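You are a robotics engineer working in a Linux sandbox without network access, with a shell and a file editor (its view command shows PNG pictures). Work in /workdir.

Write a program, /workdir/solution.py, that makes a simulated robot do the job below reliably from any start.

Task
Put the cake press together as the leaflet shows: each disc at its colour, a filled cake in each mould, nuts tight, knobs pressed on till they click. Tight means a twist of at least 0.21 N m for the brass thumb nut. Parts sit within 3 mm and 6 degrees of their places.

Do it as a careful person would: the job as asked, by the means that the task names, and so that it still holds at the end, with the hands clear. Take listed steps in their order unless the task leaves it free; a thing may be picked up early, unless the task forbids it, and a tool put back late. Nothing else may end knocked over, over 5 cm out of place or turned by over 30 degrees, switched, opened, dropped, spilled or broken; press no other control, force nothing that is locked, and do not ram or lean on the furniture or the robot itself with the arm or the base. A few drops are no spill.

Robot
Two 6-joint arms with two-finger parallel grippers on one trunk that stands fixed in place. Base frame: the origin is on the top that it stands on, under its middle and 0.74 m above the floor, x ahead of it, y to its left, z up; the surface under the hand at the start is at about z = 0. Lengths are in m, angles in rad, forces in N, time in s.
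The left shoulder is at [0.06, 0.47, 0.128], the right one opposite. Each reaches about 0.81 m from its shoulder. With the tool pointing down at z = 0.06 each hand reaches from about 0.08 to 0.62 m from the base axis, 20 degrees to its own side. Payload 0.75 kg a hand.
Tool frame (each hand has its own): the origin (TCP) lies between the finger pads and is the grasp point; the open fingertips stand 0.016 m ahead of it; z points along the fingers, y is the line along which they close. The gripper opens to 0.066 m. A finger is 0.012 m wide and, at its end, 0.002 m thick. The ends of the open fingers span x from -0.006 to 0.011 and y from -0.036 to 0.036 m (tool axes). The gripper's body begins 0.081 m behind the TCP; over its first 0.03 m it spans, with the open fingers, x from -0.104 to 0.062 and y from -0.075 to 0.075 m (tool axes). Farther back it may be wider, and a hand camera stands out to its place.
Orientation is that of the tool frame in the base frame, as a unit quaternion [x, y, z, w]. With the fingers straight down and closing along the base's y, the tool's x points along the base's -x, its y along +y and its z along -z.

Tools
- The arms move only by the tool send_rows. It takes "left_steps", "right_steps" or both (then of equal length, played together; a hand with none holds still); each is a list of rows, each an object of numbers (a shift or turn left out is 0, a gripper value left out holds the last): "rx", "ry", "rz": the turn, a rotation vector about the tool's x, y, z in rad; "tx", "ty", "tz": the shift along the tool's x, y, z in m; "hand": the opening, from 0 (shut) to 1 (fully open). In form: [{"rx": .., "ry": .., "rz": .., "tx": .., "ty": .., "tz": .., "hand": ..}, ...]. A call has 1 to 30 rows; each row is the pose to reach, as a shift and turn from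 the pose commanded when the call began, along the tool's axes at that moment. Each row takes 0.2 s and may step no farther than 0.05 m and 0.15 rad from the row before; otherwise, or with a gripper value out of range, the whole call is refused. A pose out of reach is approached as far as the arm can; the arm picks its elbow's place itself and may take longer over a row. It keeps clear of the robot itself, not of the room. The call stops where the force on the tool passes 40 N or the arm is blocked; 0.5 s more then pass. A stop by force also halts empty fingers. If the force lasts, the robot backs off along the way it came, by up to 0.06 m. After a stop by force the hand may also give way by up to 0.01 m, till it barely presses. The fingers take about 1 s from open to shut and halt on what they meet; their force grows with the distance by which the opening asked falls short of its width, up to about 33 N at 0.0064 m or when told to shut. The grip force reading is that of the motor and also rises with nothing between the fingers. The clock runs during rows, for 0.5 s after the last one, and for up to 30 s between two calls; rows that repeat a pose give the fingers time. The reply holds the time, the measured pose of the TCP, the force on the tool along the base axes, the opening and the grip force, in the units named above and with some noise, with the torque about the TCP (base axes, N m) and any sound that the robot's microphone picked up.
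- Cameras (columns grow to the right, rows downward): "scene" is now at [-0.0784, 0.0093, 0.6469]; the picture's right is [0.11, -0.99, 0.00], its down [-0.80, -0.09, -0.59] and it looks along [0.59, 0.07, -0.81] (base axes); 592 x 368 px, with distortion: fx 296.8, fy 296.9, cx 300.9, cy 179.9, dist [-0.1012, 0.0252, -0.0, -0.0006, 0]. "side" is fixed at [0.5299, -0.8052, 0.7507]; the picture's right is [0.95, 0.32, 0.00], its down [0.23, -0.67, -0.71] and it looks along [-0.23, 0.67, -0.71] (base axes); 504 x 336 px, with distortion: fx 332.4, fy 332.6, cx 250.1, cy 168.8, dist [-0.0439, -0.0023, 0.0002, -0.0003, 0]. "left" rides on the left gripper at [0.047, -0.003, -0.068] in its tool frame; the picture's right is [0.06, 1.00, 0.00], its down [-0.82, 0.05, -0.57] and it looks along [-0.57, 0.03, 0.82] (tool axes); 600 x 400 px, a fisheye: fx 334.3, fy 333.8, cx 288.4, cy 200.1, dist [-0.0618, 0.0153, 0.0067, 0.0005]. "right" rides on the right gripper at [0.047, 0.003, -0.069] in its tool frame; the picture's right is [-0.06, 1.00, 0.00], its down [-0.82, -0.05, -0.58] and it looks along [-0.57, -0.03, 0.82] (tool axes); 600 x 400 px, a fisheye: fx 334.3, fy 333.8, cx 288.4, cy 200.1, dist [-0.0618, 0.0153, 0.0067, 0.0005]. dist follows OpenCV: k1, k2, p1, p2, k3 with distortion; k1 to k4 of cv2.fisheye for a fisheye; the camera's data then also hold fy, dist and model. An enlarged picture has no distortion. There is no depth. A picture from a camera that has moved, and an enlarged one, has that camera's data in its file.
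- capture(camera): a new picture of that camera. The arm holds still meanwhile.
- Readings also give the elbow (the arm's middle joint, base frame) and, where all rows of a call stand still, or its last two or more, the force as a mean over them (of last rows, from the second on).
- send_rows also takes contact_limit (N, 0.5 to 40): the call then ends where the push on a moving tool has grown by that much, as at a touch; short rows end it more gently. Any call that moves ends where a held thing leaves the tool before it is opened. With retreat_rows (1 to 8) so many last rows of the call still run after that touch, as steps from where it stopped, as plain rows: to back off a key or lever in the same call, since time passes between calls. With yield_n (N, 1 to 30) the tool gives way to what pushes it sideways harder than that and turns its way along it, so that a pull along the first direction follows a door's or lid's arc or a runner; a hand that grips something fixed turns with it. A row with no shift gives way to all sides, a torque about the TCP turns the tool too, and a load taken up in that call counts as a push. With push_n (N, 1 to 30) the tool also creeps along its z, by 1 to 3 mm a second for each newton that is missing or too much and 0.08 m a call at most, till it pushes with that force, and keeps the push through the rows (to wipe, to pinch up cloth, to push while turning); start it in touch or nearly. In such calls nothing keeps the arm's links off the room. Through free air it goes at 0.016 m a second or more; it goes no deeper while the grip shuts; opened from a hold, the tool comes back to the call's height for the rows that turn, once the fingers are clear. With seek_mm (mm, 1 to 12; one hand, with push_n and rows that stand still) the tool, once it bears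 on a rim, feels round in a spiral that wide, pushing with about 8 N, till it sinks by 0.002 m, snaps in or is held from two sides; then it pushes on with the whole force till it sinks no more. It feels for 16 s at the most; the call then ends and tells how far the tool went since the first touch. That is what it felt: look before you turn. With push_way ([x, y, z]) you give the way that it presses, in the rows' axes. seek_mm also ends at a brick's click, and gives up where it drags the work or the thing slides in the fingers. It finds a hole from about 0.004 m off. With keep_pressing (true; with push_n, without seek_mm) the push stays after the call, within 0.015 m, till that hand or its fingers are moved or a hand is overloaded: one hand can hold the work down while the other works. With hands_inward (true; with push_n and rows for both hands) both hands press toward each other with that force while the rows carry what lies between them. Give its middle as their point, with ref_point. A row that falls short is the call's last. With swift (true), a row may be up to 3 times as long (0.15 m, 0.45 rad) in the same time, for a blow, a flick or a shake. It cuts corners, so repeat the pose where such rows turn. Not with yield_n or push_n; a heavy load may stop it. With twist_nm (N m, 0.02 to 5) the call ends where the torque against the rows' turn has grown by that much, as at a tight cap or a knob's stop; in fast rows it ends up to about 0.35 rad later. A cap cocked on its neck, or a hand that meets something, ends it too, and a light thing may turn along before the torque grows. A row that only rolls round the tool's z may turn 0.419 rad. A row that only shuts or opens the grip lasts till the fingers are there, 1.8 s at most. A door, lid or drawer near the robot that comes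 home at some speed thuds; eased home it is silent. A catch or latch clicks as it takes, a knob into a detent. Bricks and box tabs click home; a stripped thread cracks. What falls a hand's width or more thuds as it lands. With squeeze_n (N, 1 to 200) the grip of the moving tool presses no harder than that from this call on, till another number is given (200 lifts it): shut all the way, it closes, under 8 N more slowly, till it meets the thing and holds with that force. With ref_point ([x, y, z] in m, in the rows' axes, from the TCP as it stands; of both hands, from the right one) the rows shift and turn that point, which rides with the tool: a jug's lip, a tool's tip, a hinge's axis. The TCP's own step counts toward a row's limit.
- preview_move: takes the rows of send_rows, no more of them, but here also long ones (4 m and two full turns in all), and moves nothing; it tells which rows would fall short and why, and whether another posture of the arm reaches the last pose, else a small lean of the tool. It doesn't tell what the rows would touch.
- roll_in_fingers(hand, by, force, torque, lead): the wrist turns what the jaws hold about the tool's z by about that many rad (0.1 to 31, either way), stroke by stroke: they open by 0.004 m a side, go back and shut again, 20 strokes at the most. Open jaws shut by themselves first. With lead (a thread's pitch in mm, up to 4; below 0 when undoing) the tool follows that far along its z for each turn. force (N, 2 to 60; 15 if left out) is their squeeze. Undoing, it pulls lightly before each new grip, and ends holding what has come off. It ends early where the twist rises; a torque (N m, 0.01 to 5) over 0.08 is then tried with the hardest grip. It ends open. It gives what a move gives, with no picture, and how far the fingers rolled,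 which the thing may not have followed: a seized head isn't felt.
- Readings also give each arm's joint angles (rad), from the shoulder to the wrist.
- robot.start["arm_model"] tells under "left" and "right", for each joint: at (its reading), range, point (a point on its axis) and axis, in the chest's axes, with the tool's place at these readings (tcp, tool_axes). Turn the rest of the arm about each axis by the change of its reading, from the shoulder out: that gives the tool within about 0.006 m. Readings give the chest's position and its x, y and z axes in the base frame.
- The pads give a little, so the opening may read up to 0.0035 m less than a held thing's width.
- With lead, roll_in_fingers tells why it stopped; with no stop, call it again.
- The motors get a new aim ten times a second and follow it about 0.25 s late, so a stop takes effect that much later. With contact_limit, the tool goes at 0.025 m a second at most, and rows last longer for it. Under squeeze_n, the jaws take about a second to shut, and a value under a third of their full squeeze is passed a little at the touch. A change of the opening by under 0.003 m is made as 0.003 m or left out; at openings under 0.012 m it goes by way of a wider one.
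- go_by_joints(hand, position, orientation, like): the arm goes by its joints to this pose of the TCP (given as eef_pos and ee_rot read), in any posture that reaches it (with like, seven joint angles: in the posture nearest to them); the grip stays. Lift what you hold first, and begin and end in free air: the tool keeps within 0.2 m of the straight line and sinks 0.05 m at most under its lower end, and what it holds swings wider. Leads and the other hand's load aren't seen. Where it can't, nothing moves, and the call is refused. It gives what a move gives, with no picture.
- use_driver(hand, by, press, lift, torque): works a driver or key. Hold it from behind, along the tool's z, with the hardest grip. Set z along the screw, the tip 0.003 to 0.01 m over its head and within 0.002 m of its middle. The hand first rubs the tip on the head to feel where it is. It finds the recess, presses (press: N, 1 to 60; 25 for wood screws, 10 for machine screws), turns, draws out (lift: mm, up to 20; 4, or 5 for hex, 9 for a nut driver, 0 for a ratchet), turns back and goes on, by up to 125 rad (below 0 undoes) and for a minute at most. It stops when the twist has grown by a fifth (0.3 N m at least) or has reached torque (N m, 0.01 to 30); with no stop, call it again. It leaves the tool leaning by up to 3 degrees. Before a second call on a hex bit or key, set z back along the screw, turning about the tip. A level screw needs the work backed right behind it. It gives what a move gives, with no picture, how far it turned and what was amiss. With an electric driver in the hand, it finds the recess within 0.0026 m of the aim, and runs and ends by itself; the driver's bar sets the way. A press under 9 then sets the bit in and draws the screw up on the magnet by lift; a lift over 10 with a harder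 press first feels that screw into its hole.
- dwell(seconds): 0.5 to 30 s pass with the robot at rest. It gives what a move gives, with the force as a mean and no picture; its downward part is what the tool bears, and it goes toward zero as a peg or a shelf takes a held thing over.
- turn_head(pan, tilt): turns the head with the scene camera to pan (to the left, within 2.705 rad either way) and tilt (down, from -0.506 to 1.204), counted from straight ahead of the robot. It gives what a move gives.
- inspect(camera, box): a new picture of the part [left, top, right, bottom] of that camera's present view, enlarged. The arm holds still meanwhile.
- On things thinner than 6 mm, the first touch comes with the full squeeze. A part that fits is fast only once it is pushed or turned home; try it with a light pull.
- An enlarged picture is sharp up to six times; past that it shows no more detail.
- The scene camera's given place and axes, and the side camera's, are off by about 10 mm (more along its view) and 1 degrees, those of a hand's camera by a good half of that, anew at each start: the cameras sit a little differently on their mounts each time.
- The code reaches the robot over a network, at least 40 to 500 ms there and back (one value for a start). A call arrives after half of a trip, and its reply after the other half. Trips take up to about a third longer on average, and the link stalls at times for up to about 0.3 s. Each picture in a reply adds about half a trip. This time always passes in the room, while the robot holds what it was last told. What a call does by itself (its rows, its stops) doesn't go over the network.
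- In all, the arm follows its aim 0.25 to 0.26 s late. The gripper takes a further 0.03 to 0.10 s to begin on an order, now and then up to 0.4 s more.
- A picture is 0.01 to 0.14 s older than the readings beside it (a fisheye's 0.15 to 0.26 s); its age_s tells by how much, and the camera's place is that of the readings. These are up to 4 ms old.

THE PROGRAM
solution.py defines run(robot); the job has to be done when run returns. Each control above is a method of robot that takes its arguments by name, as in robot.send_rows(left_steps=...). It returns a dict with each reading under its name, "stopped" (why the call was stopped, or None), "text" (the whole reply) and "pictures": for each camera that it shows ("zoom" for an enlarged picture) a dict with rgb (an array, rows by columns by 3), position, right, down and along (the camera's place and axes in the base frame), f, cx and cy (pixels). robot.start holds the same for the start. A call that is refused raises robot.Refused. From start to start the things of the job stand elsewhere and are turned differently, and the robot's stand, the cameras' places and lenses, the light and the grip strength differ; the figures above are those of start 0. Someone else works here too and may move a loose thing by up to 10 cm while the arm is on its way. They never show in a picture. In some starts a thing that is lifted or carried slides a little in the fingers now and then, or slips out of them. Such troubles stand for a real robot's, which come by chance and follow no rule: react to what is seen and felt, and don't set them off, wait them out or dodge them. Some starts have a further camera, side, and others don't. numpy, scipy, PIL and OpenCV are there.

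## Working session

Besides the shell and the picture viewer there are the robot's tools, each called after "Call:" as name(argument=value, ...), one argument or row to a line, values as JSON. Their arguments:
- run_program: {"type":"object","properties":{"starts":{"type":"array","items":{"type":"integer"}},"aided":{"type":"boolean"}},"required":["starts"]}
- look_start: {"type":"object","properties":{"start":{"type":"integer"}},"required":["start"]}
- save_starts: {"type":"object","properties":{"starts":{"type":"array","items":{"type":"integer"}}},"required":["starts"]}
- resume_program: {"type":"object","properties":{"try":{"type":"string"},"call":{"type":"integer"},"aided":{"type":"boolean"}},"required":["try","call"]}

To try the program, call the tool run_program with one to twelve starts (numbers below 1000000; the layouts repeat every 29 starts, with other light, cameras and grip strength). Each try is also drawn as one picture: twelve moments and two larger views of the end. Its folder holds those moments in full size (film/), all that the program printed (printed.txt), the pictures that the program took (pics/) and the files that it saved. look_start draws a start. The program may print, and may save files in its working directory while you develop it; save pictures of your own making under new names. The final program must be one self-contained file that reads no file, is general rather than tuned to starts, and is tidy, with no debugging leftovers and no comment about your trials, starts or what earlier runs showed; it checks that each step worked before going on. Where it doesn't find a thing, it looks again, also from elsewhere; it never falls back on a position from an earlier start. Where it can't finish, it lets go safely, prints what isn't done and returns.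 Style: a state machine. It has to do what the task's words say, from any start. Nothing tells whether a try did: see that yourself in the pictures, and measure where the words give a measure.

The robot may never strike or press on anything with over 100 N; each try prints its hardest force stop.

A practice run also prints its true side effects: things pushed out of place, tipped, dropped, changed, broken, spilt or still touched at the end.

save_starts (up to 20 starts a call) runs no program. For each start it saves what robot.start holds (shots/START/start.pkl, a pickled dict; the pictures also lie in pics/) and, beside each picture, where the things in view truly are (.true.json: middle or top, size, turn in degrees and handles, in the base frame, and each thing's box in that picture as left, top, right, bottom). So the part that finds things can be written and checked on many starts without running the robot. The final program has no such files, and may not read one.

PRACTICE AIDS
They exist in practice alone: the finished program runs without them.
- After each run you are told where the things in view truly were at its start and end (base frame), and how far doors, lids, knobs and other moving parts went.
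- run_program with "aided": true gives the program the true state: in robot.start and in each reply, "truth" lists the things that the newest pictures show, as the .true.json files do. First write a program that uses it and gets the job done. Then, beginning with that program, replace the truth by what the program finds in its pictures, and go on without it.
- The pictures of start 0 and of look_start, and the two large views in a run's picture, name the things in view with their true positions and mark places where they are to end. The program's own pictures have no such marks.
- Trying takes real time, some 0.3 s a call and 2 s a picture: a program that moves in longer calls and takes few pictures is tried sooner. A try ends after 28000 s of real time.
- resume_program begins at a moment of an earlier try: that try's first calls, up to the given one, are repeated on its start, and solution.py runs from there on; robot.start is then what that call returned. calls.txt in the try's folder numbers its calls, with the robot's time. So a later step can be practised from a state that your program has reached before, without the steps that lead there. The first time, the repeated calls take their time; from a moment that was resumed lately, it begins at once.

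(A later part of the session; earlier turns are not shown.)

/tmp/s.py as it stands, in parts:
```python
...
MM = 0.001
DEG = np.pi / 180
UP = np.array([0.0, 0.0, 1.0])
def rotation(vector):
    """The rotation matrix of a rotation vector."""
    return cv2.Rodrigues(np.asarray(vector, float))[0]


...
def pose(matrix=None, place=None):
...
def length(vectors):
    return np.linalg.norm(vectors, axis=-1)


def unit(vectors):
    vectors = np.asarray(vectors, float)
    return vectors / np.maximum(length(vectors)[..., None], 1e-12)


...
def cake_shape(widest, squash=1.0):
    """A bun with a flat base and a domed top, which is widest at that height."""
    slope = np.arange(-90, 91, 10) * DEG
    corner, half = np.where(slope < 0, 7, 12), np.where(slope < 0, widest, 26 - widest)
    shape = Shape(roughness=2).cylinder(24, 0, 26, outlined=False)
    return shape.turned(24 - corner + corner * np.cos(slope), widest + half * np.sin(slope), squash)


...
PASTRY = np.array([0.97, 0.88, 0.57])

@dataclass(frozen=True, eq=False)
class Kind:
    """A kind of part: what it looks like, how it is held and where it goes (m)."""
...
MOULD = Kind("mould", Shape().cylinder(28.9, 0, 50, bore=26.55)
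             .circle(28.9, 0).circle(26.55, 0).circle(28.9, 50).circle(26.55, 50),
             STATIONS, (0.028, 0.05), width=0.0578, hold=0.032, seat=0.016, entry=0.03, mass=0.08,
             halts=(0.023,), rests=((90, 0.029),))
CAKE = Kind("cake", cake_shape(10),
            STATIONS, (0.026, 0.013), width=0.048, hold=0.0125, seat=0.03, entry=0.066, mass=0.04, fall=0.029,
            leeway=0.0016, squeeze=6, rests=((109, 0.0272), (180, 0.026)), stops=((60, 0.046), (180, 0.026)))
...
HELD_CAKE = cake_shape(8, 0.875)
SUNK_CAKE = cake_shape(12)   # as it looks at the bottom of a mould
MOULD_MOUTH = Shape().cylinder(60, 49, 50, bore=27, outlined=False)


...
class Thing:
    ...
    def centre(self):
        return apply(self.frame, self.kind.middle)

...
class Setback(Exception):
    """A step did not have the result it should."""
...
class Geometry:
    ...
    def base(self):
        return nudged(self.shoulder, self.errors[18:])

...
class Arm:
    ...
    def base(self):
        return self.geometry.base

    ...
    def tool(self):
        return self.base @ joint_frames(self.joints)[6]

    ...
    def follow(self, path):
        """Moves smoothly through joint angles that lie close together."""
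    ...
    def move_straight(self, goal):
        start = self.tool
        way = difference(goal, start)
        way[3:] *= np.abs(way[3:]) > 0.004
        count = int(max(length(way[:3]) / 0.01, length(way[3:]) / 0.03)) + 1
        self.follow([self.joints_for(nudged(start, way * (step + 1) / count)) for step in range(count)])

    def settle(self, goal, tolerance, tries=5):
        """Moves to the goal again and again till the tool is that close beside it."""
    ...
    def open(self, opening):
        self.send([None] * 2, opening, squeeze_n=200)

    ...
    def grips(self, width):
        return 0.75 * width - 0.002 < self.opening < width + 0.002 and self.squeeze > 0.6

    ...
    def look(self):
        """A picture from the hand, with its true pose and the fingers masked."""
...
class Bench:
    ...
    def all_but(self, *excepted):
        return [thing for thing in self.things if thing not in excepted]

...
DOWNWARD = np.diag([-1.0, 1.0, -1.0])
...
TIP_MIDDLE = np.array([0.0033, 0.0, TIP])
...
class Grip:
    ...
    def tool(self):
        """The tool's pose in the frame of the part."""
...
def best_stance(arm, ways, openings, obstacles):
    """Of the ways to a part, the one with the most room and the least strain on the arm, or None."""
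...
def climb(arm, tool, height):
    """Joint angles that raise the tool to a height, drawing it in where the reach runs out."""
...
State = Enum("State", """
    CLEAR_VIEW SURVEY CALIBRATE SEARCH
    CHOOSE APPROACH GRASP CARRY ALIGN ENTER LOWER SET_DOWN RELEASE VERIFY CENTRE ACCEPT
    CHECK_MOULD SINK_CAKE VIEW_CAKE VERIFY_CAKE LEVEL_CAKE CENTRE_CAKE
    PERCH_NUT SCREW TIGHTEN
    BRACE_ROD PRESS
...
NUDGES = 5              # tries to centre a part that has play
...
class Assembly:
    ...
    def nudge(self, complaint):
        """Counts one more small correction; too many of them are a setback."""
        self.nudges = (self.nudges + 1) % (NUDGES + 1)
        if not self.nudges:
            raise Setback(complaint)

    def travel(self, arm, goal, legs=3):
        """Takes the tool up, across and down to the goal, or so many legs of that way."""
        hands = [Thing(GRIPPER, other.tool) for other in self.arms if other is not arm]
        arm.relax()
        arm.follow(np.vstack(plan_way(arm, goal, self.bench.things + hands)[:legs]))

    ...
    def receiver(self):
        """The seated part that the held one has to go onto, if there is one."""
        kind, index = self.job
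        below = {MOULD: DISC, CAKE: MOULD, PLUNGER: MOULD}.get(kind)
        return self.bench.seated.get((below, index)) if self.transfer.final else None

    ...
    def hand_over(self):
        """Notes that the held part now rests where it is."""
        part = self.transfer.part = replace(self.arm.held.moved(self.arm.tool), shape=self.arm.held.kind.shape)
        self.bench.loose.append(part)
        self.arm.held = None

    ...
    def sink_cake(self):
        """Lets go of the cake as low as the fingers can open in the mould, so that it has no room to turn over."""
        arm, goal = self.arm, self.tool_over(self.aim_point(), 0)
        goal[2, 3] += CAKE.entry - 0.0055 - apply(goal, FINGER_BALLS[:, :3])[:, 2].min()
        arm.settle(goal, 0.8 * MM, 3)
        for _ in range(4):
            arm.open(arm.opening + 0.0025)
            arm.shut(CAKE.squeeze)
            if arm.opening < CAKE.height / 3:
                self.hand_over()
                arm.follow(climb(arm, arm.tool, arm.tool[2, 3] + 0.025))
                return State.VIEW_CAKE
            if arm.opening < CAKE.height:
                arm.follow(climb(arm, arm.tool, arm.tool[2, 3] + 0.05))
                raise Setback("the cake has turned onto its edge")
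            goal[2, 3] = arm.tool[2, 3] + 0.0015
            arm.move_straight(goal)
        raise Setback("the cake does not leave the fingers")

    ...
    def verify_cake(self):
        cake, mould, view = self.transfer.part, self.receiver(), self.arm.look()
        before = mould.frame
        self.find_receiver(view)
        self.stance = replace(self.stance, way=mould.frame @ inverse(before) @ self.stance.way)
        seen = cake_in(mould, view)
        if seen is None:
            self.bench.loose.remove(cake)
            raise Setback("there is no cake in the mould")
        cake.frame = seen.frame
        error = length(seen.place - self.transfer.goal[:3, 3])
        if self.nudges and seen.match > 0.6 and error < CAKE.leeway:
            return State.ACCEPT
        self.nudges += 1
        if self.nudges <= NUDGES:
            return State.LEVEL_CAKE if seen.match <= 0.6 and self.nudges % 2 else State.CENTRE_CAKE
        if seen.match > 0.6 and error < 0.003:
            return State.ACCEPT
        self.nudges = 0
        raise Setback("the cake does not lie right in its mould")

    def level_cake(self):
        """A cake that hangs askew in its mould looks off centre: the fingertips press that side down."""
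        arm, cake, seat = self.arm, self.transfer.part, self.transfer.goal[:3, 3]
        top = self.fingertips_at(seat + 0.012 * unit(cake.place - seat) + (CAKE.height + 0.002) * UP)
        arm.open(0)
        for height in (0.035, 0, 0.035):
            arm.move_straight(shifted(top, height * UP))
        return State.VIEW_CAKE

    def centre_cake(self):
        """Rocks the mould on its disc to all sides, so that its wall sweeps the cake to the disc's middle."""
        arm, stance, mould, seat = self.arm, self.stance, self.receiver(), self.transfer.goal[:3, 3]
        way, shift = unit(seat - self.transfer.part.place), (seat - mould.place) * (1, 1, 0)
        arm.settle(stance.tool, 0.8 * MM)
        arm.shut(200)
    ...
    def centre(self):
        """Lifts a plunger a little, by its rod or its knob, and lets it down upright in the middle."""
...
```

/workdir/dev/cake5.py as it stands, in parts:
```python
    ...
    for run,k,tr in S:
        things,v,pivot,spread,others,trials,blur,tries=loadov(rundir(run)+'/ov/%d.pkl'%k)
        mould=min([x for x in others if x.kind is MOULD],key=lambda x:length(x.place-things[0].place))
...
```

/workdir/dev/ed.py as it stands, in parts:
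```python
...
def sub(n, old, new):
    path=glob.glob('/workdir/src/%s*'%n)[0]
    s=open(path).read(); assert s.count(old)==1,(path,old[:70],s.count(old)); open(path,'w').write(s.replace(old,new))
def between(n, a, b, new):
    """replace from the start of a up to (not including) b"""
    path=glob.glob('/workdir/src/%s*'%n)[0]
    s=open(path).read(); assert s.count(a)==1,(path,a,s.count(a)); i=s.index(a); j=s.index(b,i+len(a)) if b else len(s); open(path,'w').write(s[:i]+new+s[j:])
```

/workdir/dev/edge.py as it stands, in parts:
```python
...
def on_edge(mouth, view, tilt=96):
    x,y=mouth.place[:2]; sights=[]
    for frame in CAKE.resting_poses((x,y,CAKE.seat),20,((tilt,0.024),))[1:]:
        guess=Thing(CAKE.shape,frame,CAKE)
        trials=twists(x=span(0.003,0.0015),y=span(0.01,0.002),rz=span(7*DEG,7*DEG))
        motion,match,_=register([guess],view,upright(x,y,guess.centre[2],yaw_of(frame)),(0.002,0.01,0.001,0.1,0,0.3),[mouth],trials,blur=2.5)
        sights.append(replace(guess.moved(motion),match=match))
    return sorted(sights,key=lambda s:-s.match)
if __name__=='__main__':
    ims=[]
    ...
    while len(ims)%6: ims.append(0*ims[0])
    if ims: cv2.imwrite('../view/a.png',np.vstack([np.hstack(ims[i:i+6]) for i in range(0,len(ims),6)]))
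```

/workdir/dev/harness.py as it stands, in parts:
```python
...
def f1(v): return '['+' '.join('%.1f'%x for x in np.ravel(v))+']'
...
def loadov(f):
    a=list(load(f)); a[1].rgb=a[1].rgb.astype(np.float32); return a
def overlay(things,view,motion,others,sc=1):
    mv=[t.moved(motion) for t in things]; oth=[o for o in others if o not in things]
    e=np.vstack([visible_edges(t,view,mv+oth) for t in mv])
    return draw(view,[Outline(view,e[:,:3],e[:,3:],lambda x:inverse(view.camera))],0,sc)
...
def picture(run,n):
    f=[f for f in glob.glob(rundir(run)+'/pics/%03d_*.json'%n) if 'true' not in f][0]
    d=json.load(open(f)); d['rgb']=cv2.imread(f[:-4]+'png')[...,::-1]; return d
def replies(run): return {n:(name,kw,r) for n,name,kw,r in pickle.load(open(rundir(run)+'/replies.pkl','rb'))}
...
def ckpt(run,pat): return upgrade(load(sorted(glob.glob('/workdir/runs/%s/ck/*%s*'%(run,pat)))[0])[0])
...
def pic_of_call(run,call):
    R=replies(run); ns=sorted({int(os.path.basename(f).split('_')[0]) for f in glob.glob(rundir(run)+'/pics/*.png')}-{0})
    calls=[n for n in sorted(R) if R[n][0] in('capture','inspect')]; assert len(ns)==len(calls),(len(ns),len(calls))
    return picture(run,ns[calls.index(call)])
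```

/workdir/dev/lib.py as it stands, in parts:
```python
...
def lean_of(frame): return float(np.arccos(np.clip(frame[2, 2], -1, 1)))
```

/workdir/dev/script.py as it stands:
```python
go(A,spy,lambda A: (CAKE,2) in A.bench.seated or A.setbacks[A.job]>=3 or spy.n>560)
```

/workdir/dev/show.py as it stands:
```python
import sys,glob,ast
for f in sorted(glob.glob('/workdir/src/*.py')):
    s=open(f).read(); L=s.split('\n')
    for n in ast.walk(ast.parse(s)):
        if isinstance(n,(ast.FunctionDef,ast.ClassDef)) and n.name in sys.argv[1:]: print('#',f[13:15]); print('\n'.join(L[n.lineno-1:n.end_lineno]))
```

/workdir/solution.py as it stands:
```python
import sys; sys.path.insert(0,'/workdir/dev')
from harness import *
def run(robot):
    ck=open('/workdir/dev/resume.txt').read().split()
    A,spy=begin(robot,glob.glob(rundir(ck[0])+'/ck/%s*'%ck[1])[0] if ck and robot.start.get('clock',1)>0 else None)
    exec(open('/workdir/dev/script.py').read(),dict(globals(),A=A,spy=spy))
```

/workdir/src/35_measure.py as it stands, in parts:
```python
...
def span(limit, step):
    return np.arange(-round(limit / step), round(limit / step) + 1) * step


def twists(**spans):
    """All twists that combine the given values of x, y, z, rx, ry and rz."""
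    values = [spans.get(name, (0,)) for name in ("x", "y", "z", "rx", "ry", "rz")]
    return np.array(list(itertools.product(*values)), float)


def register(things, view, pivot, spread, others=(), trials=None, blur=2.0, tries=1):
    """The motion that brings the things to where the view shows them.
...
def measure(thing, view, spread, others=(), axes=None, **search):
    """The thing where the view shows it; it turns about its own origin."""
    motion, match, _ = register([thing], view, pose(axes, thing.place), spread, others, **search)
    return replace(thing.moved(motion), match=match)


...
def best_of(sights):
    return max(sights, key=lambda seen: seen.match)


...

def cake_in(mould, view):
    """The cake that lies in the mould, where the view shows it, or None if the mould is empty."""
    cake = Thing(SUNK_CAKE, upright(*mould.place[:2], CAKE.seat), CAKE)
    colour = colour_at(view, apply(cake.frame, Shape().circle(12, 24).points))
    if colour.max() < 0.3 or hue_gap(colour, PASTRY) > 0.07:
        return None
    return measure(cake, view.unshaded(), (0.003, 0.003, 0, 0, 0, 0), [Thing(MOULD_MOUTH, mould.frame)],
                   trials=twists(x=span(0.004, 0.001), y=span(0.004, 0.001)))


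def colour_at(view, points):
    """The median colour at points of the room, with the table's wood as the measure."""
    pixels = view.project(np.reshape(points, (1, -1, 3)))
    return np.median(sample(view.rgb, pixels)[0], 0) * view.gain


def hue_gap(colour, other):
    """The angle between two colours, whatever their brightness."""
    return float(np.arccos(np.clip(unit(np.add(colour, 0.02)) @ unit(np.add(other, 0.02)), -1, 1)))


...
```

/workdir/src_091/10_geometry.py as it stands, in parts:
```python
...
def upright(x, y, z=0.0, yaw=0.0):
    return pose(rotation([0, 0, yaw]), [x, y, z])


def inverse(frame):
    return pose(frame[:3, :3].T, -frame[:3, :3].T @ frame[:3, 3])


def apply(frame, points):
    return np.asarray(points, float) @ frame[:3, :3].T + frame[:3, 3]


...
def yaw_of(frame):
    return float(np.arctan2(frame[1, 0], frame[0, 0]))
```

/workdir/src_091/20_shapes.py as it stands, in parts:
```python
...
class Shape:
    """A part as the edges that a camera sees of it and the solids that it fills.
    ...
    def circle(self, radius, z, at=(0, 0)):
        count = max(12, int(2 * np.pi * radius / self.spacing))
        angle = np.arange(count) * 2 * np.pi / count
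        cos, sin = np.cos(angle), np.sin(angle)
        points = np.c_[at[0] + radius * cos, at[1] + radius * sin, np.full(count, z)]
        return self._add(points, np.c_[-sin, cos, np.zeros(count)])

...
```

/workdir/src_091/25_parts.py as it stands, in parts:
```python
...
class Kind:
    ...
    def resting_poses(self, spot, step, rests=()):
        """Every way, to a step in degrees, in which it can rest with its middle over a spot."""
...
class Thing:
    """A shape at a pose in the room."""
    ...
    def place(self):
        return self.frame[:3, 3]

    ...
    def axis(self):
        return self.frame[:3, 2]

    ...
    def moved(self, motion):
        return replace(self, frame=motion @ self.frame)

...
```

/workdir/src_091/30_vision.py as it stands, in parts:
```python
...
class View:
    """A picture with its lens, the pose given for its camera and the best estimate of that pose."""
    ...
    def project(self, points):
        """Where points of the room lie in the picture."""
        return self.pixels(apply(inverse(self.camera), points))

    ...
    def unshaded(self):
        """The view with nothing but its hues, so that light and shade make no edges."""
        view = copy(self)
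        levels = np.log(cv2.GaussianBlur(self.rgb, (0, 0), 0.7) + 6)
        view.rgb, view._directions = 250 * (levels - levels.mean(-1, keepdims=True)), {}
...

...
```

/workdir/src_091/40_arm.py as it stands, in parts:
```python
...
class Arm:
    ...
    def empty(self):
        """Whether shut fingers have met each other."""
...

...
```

View /workdir/view/a.png

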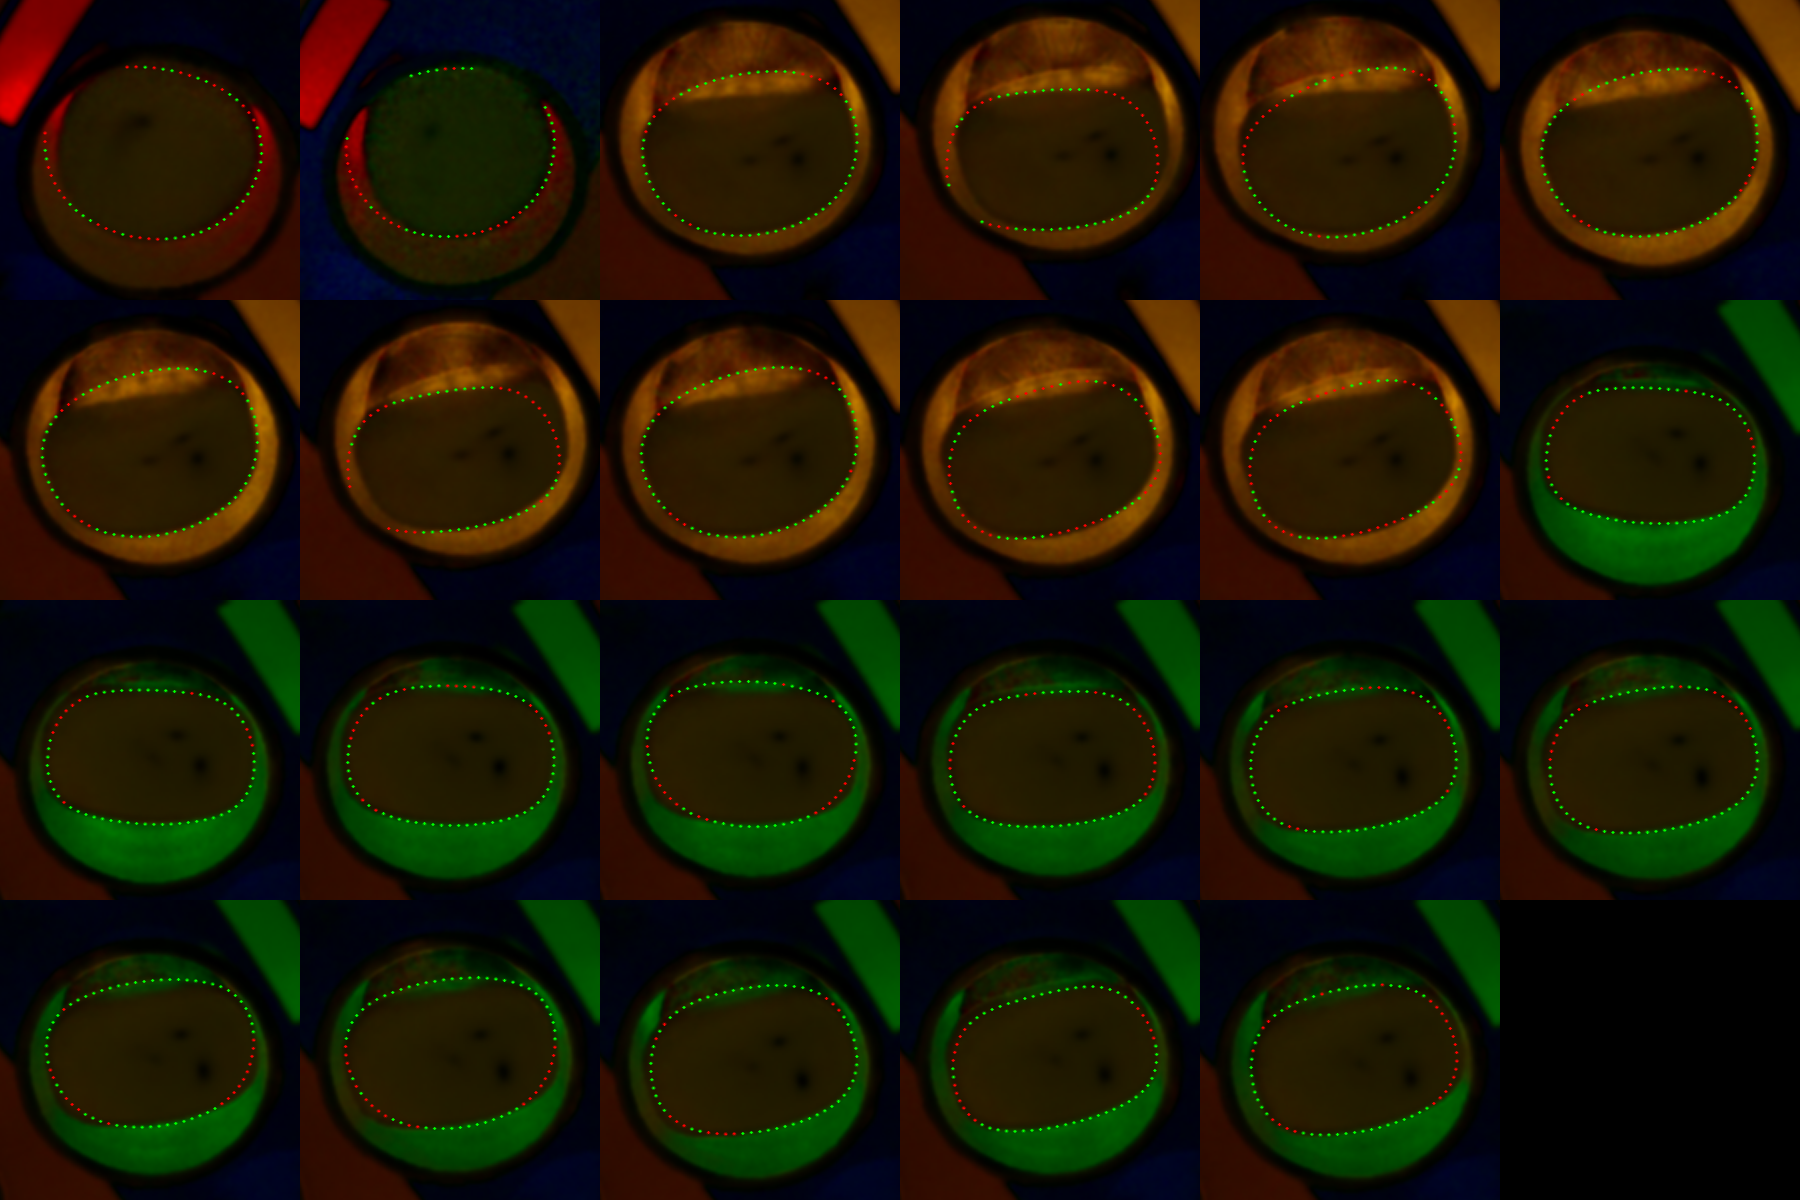

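```bash
cd /workdir/dev; cat > edge2.py <<'E'
from edge import *
def cases():
    R=replies('092_start209'); out=[]
    d=glob.glob('/tmp/dev_runs/092_start209*')[0]
    for ov,call in((191,469),(193,470),(195,478),(197,497),(199,505),(201,522),(204,549),(206,550)):
        things,view,pivot,spread,others,*_=loadov(d+'/ov/%d.pkl'%ov)
        assert R[call][0]=='capture',(call,R[call][0])
        v=View(pic_of_call('092_start209',call)); v.camera=view.camera; v.blocked=view.blocked
        out.append(('092_209 %d'%ov,v,others[0]))
    corr209=inverse(view.given)@view.camera; blocked=view.blocked; mouth209=others[0]
    d=glob.glob('/tmp/dev_runs/092_start205*')[0]
    things,view,pivot,spread,others,*_=loadov(d+'/ov/189.pkl')
    for run,ns,corr,mouth in(('091_start205',(482,501,519,527,547,555,603,688,783),inverse(view.given)@view.camera,others[0]),('091_start209',(522,531,552,560,578,586,663,755),corr209,mouth209)):
        for n in ns:
            v=View(picture(run,n)); v.camera=v.given@corr
            mould=Thing(MOULD.shape,mouth.frame,MOULD)
            seen=measure(mould,v,(0.003,0.003,0,0,0,0),trials=twists(x=span(.008,.001),y=span(.008,.001)))
            out.append(('%s %d mould %.2f'%(run,n,seen.match),v,Thing(MOULD_MOUTH,seen.frame)))
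    return out
if __name__=='__main__':
    ims=[]
    for name,v,mouth in cases():
        flat=cake_in(mouth,v); line='%s flat %.2f'%(name,flat.match if flat else -1)
        for view in(v.unshaded(),v):
            s=on_edge(mouth,view); b=s[0]; opp=max([x.match for x in s if x.axis@b.axis<0],default=0)
            line+=' | %.2f opp %.2f %s tilt %.0f head %.0f'%(b.match,opp,f1((b.centre-mouth.place)[:2]*1e3),b.tilt/DEG,np.arctan2(b.axis[1],b.axis[0])/DEG)
        print(line,flush=True)
        im=overlay([b],view,np.eye(4),[mouth],2); c=np.int32(view.project(b.centre)*2); c=np.clip(c,150,[1050,650]); ims.append(im[c[1]-150:c[1]+150,c[0]-150:c[0]+150])
    while len(ims)%6: ims.append(0*ims[0])
    cv2.imwrite('../view/a.png',np.vstack([np.hstack(ims[i:i+6]) for i in range(0,len(ims),6)]))
E
python edge2.py
```

```text
092_209 191 flat 0.35 | 0.85 opp 0.68 [3.0 5.7] tilt 100 head 68 | 0.92 opp 0.84 [3.4 5.7] tilt 97 head 66
092_209 193 flat 0.53 | 0.67 opp 0.64 [4.9 4.8] tilt 95 head -120 | 0.92 opp 0.82 [2.1 5.5] tilt 97 head 67
092_209 195 flat 0.25 | 0.78 opp 0.66 [1.5 6.9] tilt 99 head 76 | 0.92 opp 0.69 [2.1 6.2] tilt 99 head 67
092_209 197 flat 0.49 | 0.88 opp 0.64 [0.7 3.1] tilt 102 head 70 | 0.92 opp 0.90 [0.9 3.2] tilt 98 head 69
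092_209 199 flat 0.58 | 0.87 opp 0.66 [1.8 2.8] tilt 102 head 71 | 0.91 opp 0.69 [2.1 3.0] tilt 98 head 71
092_209 201 flat 0.54 | 0.66 opp 0.57 [1.5 4.3] tilt 91 head -106 | 0.89 opp 0.69 [1.9 4.2] tilt 98 head 72
092_209 204 flat 0.67 | 0.75 opp 0.57 [1.4 3.1] tilt 90 head -107 | 0.91 opp 0.89 [1.8 3.2] tilt 98 head 72
092_209 206 flat 0.62 | 0.73 opp 0.59 [1.1 3.4] tilt 90 head -106 | 0.89 opp 0.70 [1.6 3.5] tilt 98 head 72
091_start205 482 mould 0.72 flat 0.75 | 0.78 opp 0.42 [-4.1 -1.5] tilt 105 head 38 | 0.76 opp 0.76 [-3.0 -0.8] tilt 92 head -98
091_start205 501 mould 0.74 flat 0.33 | 0.73 opp 0.66 [4.1 -3.1] tilt 105 head -40 | 0.80 opp 0.65 [3.7 -3.3] tilt 102 head -43
091_start205 519 mould 0.73 flat 0.35 | 0.87 opp 0.61 [-0.6 -0.0] tilt 100 head -43 | 0.89 opp 0.62 [-0.7 -0.0] tilt 97 head -44
091_start205 527 mould 0.79 flat 0.41 | 0.83 opp 0.60 [-0.5 0.3] tilt 100 head -43 | 0.87 opp 0.69 [-0.6 0.2] tilt 97 head -43
091_start205 547 mould 0.75 flat 0.44 | 0.86 opp 0.61 [-0.2 0.7] tilt 95 head -46 | 0.89 opp 0.63 [-0.4 0.4] tilt 96 head -44
091_start205 555 mould 0.74 flat 0.34 | 0.85 opp 0.59 [0.5 0.2] tilt 94 head -46 | 0.87 opp 0.68 [0.3 0.9] tilt 97 head -44
091_start205 603 mould 0.71 flat 0.28 | 0.85 opp 0.59 [0.2 0.8] tilt 100 head -44 | 0.89 opp 0.64 [0.0 0.6] tilt 97 head -45
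091_start205 688 mould 0.75 flat 0.35 | 0.86 opp 0.59 [1.1 -0.4] tilt 94 head -48 | 0.90 opp 0.63 [0.9 0.1] tilt 97 head -45
091_start205 783 mould 0.76 flat 0.33 | 0.89 opp 0.65 [0.9 -0.2] tilt 100 head -37 | 0.89 opp 0.67 [0.9 -0.5] tilt 93 head -40
091_start209 522 mould 0.67 flat 0.51 | 0.77 opp 0.69 [0.8 1.4] tilt 101 head 8 | 0.92 opp 0.82 [0.6 1.3] tilt 98 head 7
091_start209 531 mould 0.71 flat 0.47 | 0.77 opp 0.71 [1.2 1.4] tilt 100 head 4 | 0.92 opp 0.79 [1.0 1.6] tilt 98 head 3
091_start209 552 mould 0.72 flat 0.53 | 0.82 opp 0.72 [0.7 -0.6] tilt 101 head 9 | 0.91 opp 0.70 [0.5 -0.6] tilt 98 head 7
091_start209 560 mould 0.76 flat 0.48 | 0.75 opp 0.64 [2.4 1.4] tilt 92 head 7 | 0.92 opp 0.74 [0.8 0.6] tilt 98 head 7
091_start209 578 mould 0.73 flat 0.58 | 0.70 opp 0.67 [1.8 0.9] tilt 100 head 5 | 0.90 opp 0.68 [1.5 1.5] tilt 98 head 4
091_start209 586 mould 0.68 flat 0.55 | 0.86 opp 0.71 [4.6 -0.1] tilt 93 head 5 | 0.82 opp 0.71 [3.3 -1.3] tilt 98 head -0
091_start209 663 mould 0.69 flat 0.54 | 0.86 opp 0.64 [4.3 -0.1] tilt 93 head 6 | 0.83 opp 0.76 [3.0 -1.3] tilt 98 head -0
091_start209 755 mould 0.71 flat 0.53 | 0.78 opp 0.64 [3.5 0.7] tilt 101 head 2 | 0.90 opp 0.70 [3.4 0.5] tilt 98 head -0
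```

View /workdir/view/a.png

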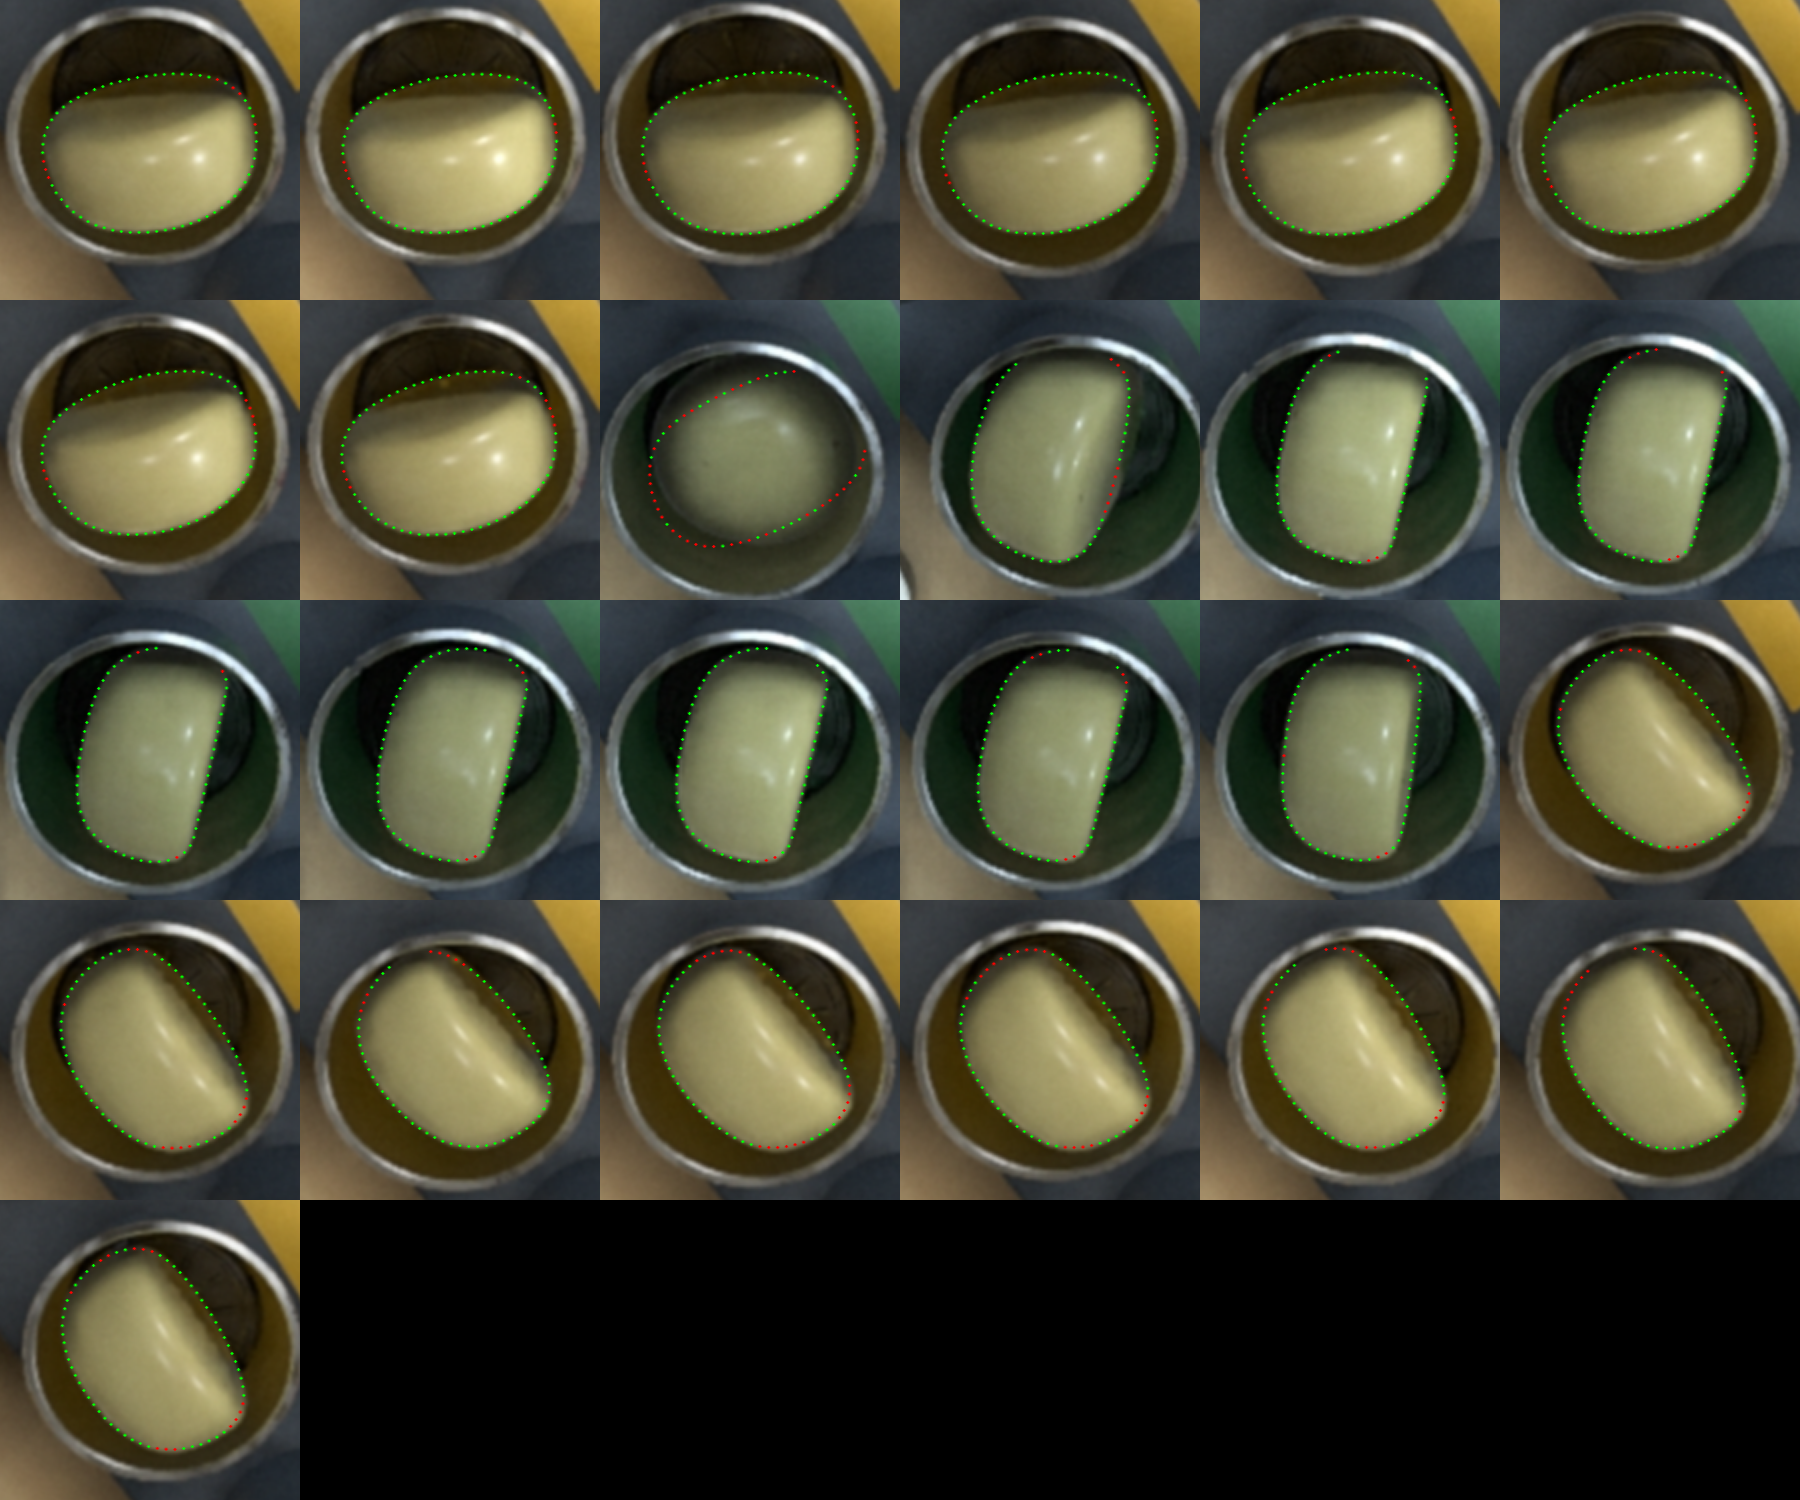

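```bash
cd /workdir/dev
python - <<'E'
from ed import *
between('35','def cake_in(mould, view):','def colour_at(','''def cake_on_edge(mould, view):
    """The cake as it would stand on its edge in the mould, turned as the view bears out best."""
    x, y, _ = mould.place
    trials, sights = twists(x=span(0.003, 0.0015), y=span(0.01, 0.002), rz=span(7 * DEG, 7 * DEG)), []
    for frame in CAKE.resting_poses((x, y, CAKE.seat), 20, [SUNK_ON_EDGE])[1:]:
        guess = Thing(CAKE.shape, frame, CAKE)
        motion, match, _ = register([guess], view, upright(*guess.centre, yaw_of(frame)),
                                    (0.002, 0.01, 0.001, 0.1, 0, 0.3), [Thing(MOULD_MOUTH, mould.frame)], trials, 2.5)
        sights.append(replace(guess.moved(motion), match=match))
    return best_of(sights)


def cake_in(mould, view):
    """The cake that lies or stands in the mould, where the view shows it, or None if the mould is empty."""
    cake = Thing(SUNK_CAKE, upright(*mould.place[:2], CAKE.seat), CAKE)
    colours = colour_at(view, apply(cake.frame, Shape().circle(12, 24).points))
    lying = measure(cake, view.unshaded(), (0.003, 0.003, 0, 0, 0, 0), [Thing(MOULD_MOUTH, mould.frame)],
                    trials=twists(x=span(0.004, 0.001), y=span(0.004, 0.001)))
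    if colours.max() < 0.3 or hue_gap(colours, PASTRY) > 0.07:
        return None
    standing = cake_on_edge(mould, view)
    return standing if standing.match > lying.match + 0.15 else lying


''')
E
python show.py cake_on_edge cake_in | tail -30; cat ed.py
```

```text
# 35
def cake_on_edge(mould, view):
    """The cake as it would stand on its edge in the mould, turned as the view bears out best."""
    x, y, _ = mould.place
    trials, sights = twists(x=span(0.003, 0.0015), y=span(0.01, 0.002), rz=span(7 * DEG, 7 * DEG)), []
    for frame in CAKE.resting_poses((x, y, CAKE.seat), 20, [SUNK_ON_EDGE])[1:]:
        guess = Thing(CAKE.shape, frame, CAKE)
        motion, match, _ = register([guess], view, upright(*guess.centre, yaw_of(frame)),
                                    (0.002, 0.01, 0.001, 0.1, 0, 0.3), [Thing(MOULD_MOUTH, mould.frame)], trials, 2.5)
        sights.append(replace(guess.moved(motion), match=match))
    return best_of(sights)
# 35
def cake_in(mould, view):
    """The cake that lies or stands in the mould, where the view shows it, or None if the mould is empty."""
    cake = Thing(SUNK_CAKE, upright(*mould.place[:2], CAKE.seat), CAKE)
    colours = colour_at(view, apply(cake.frame, Shape().circle(12, 24).points))
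    lying = measure(cake, view.unshaded(), (0.003, 0.003, 0, 0, 0, 0), [Thing(MOULD_MOUTH, mould.frame)],
                    trials=twists(x=span(0.004, 0.001), y=span(0.004, 0.001)))
    if colours.max() < 0.3 or hue_gap(colours, PASTRY) > 0.07:
        return None
    standing = cake_on_edge(mould, view)
    return standing if standing.match > lying.match + 0.15 else lying
import glob
def sub(n, old, new):
    path=glob.glob('/workdir/src/%s*'%n)[0]
    s=open(path).read(); assert s.count(old)==1,(path,old[:70],s.count(old)); open(path,'w').write(s.replace(old,new))
def between(n, a, b, new):
    """replace from the start of a up to (not including) b"""
    path=glob.glob('/workdir/src/%s*'%n)[0]
    s=open(path).read(); assert s.count(a)==1,(path,a,s.count(a)); i=s.index(a); j=s.index(b,i+len(a)) if b else len(s); open(path,'w').write(s[:i]+new+s[j:])
```

```bash
cd /workdir/dev; python - <<'E'
from ed import *
between('35','def cake_in(mould, view):','def colour_at(','''def cake_in(mould, view):
    """The cake that lies or stands in the mould, where the view shows it, or None if the mould is empty."""
    lying = measure(Thing(SUNK_CAKE, upright(*mould.place[:2], CAKE.seat), CAKE), view.unshaded(),
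                    (0.003, 0.003, 0, 0, 0, 0), [Thing(MOULD_MOUTH, mould.frame)],
                    trials=twists(x=span(0.004, 0.001), y=span(0.004, 0.001)))
    standing = cake_on_edge(mould, view)
    cake = standing if standing.match > lying.match + 0.15 else lying
    colour = colour_at(view, Shape().circle(12, 24).points + (*cake.centre[:2], CAKE.seat))
    return cake if colour.max() > 0.3 and hue_gap(colour, PASTRY) < 0.07 else None


''')
sub('25','''SUNK_CAKE = cake_shape(12)   # as it looks at the bottom of a mould
''','''SUNK_CAKE = cake_shape(12)    # as it looks at the bottom of a mould
SUNK_ON_EDGE = (97, 0.024)    # how it rests there if it has turned onto its edge
''')
sub('60','''@dataclass
class Transfer:''','''def toppling_stance(arm, bench, mould, cake):
    """How shut fingertips push the top of a cake that stands on its edge in the mould toward its flat base."""
    way = -unit(cake.axis * (1, 1, 0))
    behind, beyond = (cake.centre - 0.021 * way) * (1, 1, 0), (mould.place + 0.013 * way) * (1, 1, 0)
    tips = [place + (CAKE.entry + height) * UP for place, height in
            ((beyond, -0.003), (behind, 0.004), (behind, 0.02), (behind, 0.045))]
    turns = [rotation(lean * np.cross(UP, way)) @ rotation((np.arctan2(way[1], way[0]) + quarter) * UP) @ DOWNWARD
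             for lean in span(20 * DEG, 10 * DEG) for quarter in (-np.pi / 2, np.pi / 2)]
    stance = best_stance(arm, [[pose(turn, tip - turn @ TIP_MIDDLE) for tip in tips] for turn in turns], [0.0],
                         bench.all_but(mould, cake))
    if stance is None:
        raise Setback("no hand gets at the cake that stands on its edge")
    return stance


@dataclass
class Transfer:''')
sub('70','VERIFY_CAKE LEVEL_CAKE','VERIFY_CAKE TOPPLE_CAKE LEVEL_CAKE')
sub('70','''            if arm.opening < CAKE.height / 3:
                self.hand_over()
                arm.follow(climb(arm, arm.tool, arm.tool[2, 3] + 0.025))
                return State.VIEW_CAKE
            if arm.opening < CAKE.height:
                arm.follow(climb(arm, arm.tool, arm.tool[2, 3] + 0.05))
                raise Setback("the cake has turned onto its edge")
''','''            if not arm.grips(CAKE.width):
                if not arm.empty:
                    arm.open(arm.opening + 0.006)
                self.hand_over()
                arm.follow(climb(arm, arm.tool, arm.tool[2, 3] + 0.025))
                return State.VIEW_CAKE
''')
between('70','''        error = length(seen.place - self.transfer.goal[:3, 3])
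        if self.nudges and''','    def level_cake(','''        error = length(seen.place - self.transfer.goal[:3, 3])
        flat = seen.match > 0.6 and not cake.fallen
        if self.nudges and flat and error < CAKE.leeway:
            return State.ACCEPT
        if self.nudges == NUDGES and flat and error < 0.003:
            return State.ACCEPT
        self.nudge("the cake does not lie right in its mould")
        if cake.fallen:
            return State.TOPPLE_CAKE
        return State.LEVEL_CAKE if not flat and self.nudges % 2 else State.CENTRE_CAKE

    def topple_cake(self):
        """Looks from the side which face of a cake on its edge is the base, and pushes it over onto that."""
        arm, cake, mould = self.arm, self.transfer.part, self.receiver()
        arm.open(0)
        self.travel(arm, toppling_stance(arm, self.bench, mould, cake).gate)
        cake.frame = cake_on_edge(mould, arm.look()).frame
        stance = toppling_stance(arm, self.bench, mould, cake)
        self.travel(arm, stance.gate)
        arm.settle(stance.way[1], MM, 3)
        arm.move_straight(stance.tool)
        arm.follow(climb(arm, arm.tool, arm.tool[2, 3] + 0.03))
        return State.VIEW_CAKE

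''')
E
python build.py /tmp/s.py; python - <<'E'
from edge2 import *
for name,v,mouth in cases():
    c=cake_in(mouth,v); print(name,None if c is None else '%.2f tilt %.0f'%(c.match,c.tilt/DEG),end=' ; ')
print()
# stances
A=ckpt('092_start209','0469_VERIFY_CAKE')
for idx in range(3):
  mould=A.bench.seated[MOULD,idx]
  for arm in A.arms:
    out=[]
    for h in range(0,360,30):
        ax=rotation(h*DEG*UP)@rotation([97*DEG,0,0]); c=np.r_[mould.place[:2],.0525]+0.007*ax[:,2]*(1,1,0)
        cake=Thing(CAKE.shape,pose(ax,c-ax@CAKE.middle),CAKE)
        A.bench.loose=[p for p in A.bench.loose if length(p.place[:2]-A.bench.seated[MOULD,1].place[:2])>.02]
        try: s=toppling_stance(arm,A.bench,mould,cake); out.append('%.1f/%.0f'%(s.cost,180-lean_of(s.tool)/DEG))
        except Setback: out.append('--')
    print(idx,arm.hand,' '.join(out))
E
```

```text
2594 lines
092_209 191 0.92 tilt 97 ; 092_209 193 0.92 tilt 97 ; 092_209 195 0.92 tilt 99 ; 092_209 197 0.92 tilt 99 ; 092_209 199 0.91 tilt 99 ; 092_209 201 0.91 tilt 98 ; 092_209 204 0.91 tilt 99 ; 092_209 206 0.91 tilt 99 ; 091_start205 482 mould 0.72 0.75 tilt 0 ; 091_start205 501 mould 0.74 0.80 tilt 103 ; 091_start205 519 mould 0.73 0.89 tilt 97 ; 091_start205 527 mould 0.79 0.86 tilt 97 ; 091_start205 547 mould 0.75 0.89 tilt 96 ; 091_start205 555 mould 0.74 0.87 tilt 97 ; 091_start205 603 mould 0.71 0.89 tilt 97 ; 091_start205 688 mould 0.75 0.90 tilt 97 ; 091_start205 783 mould 0.76 0.89 tilt 97 ; 091_start209 522 mould 0.67 0.92 tilt 98 ; 091_start209 531 mould 0.71 0.92 tilt 98 ; 091_start209 552 mould 0.72 0.88 tilt 98 ; 091_start209 560 mould 0.76 0.88 tilt 98 ; 091_start209 578 mould 0.73 0.90 tilt 98 ; 091_start209 586 mould 0.68 0.81 tilt 98 ; 091_start209 663 mould 0.69 0.84 tilt 98 ; 091_start209 755 mould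 0.71 0.90 tilt 98 ; 
0 left 0.4/0 0.5/0 0.4/0 0.3/0 0.1/0 2.0/20 2.1/20 2.4/20 0.4/0 0.3/0 0.2/0 0.3/0
0 right 1.0/10 1.3/10 -- 3.0/20 2.0/20 2.2/20 2.1/20 2.6/20 -- 2.0/20 1.0/10 1.1/10
1 left 1.3/10 1.1/10 1.4/10 1.8/20 3.5/0 0.8/10 0.9/0 0.7/0 0.9/10 1.0/10 3.9/10 1.7/20
1 right 0.3/0 0.1/0 0.0/0 0.1/0 0.3/0 0.4/0 0.3/0 0.1/0 0.0/0 0.1/0 0.3/0 0.4/0
2 left -- -- -- -- -- -- 2.9/20 2.2/20 -- -- -- --
2 right 2.0/20 2.0/20 0.0/0 0.1/0 0.3/0 0.4/0 0.2/0 0.1/0 0.0/0 0.2/0 0.3/0 2.1/20
```

```bash
cd /workdir/dev; echo "092_start209 0469_VERIFY" > resume.txt; echo "go(A,spy,lambda A: (CAKE,2) in A.bench.seated or A.setbacks[A.job]>=5 or spy.n>700)" > script.py
```

```text
(no output)
```

Call:
resume_program(
  try="092_start209",
  call=469,
  aided=true,
)

```text
start 209: the program ran to its end; ended at 1233 s after 112 calls; force stops 0; side effects: none; picture: runs/093_start209/film.png
truly, at the start (base frame, m): red pattern disc middle [0.384, 0.263, 0.007], turned -73.0 degrees; tall ring mould middle [0.257, 0.416, 0.025], turned -167.0 degrees; filled cake middle [0.245, -0.415, 0.017], turned -100.0 degrees; plunger middle [0.285, -0.272, 0.057], turned -168.0 degrees; yellow pattern disc middle [0.445, 0.042, 0.007], turned 171.0 degrees; tall ring mould middle [0.385, 0.349, 0.025], turned -94.0 degrees; filled cake middle [0.319, -0.429, 0.017], turned -30.0 degrees; plunger middle [0.397, -0.247, 0.057], turned -56.0 degrees; green pattern disc middle [0.259, 0.267, 0.007], turned 93.0 degrees; tall ring mould middle [0.392, 0.451, 0.025], turned 168.0 degrees; filled cake middle [0.393, -0.442, 0.017], turned 40.0 degrees; plunger middle [0.536, -0.334, 0.057], turned -53.0 degrees; guide bar middle [0.139, -0.041, 0.006], turned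 101.0 degrees; black knob middle [0.233, 0.198, 0.014], turned 57.0 degrees; black knob middle [0.06, 0.154, 0.014], turned 13.0 degrees; black knob middle [0.141, 0.246, 0.014], turned -7.0 degrees
truly, at the end (base frame, m): red pattern disc middle [0.3, 0.048, 0.023], turned -85.0 degrees; tall ring mould middle [0.3, -0.118, 0.041], turned 136.0 degrees; filled cake middle [0.322, -0.047, 0.056], turned 43.0 degrees; plunger middle [0.285, -0.272, 0.057], turned -168.0 degrees; yellow pattern disc middle [0.32, -0.045, 0.026], turned -143.0 degrees; tall ring mould middle [0.3, 0.048, 0.041], turned -132.0 degrees; filled cake middle [0.299, 0.048, 0.043], turned 179.0 degrees; plunger middle [0.397, -0.247, 0.057], turned -56.0 degrees; green pattern disc middle [0.3, -0.118, 0.023], turned 44.0 degrees; tall ring mould middle [0.32, -0.045, 0.042], turned 16.0 degrees; filled cake middle [0.414, -0.021, 0.013], turned -152.0 degrees; plunger middle [0.536, -0.334, 0.057], turned -53.0 degrees; guide bar middle [0.139, -0.041, 0.006], turned 101.0 degrees; black knob middle [0.233, 0.198, 0.014], turned 57.0 degrees; black knob middle [0.06, 0.154, 0.014], turned 13.0 degrees; black knob middle [0.141, 0.246, 0.014], turned -7.0 degrees
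Setback in VERIFY_CAKE: there is no cake in the mould
Setback in VERIFY_CAKE: there is no cake in the mould
Setback in VERIFY_CAKE: there is no cake in the mould
Setback in VERIFY_CAKE: there is no cake in the mould
```

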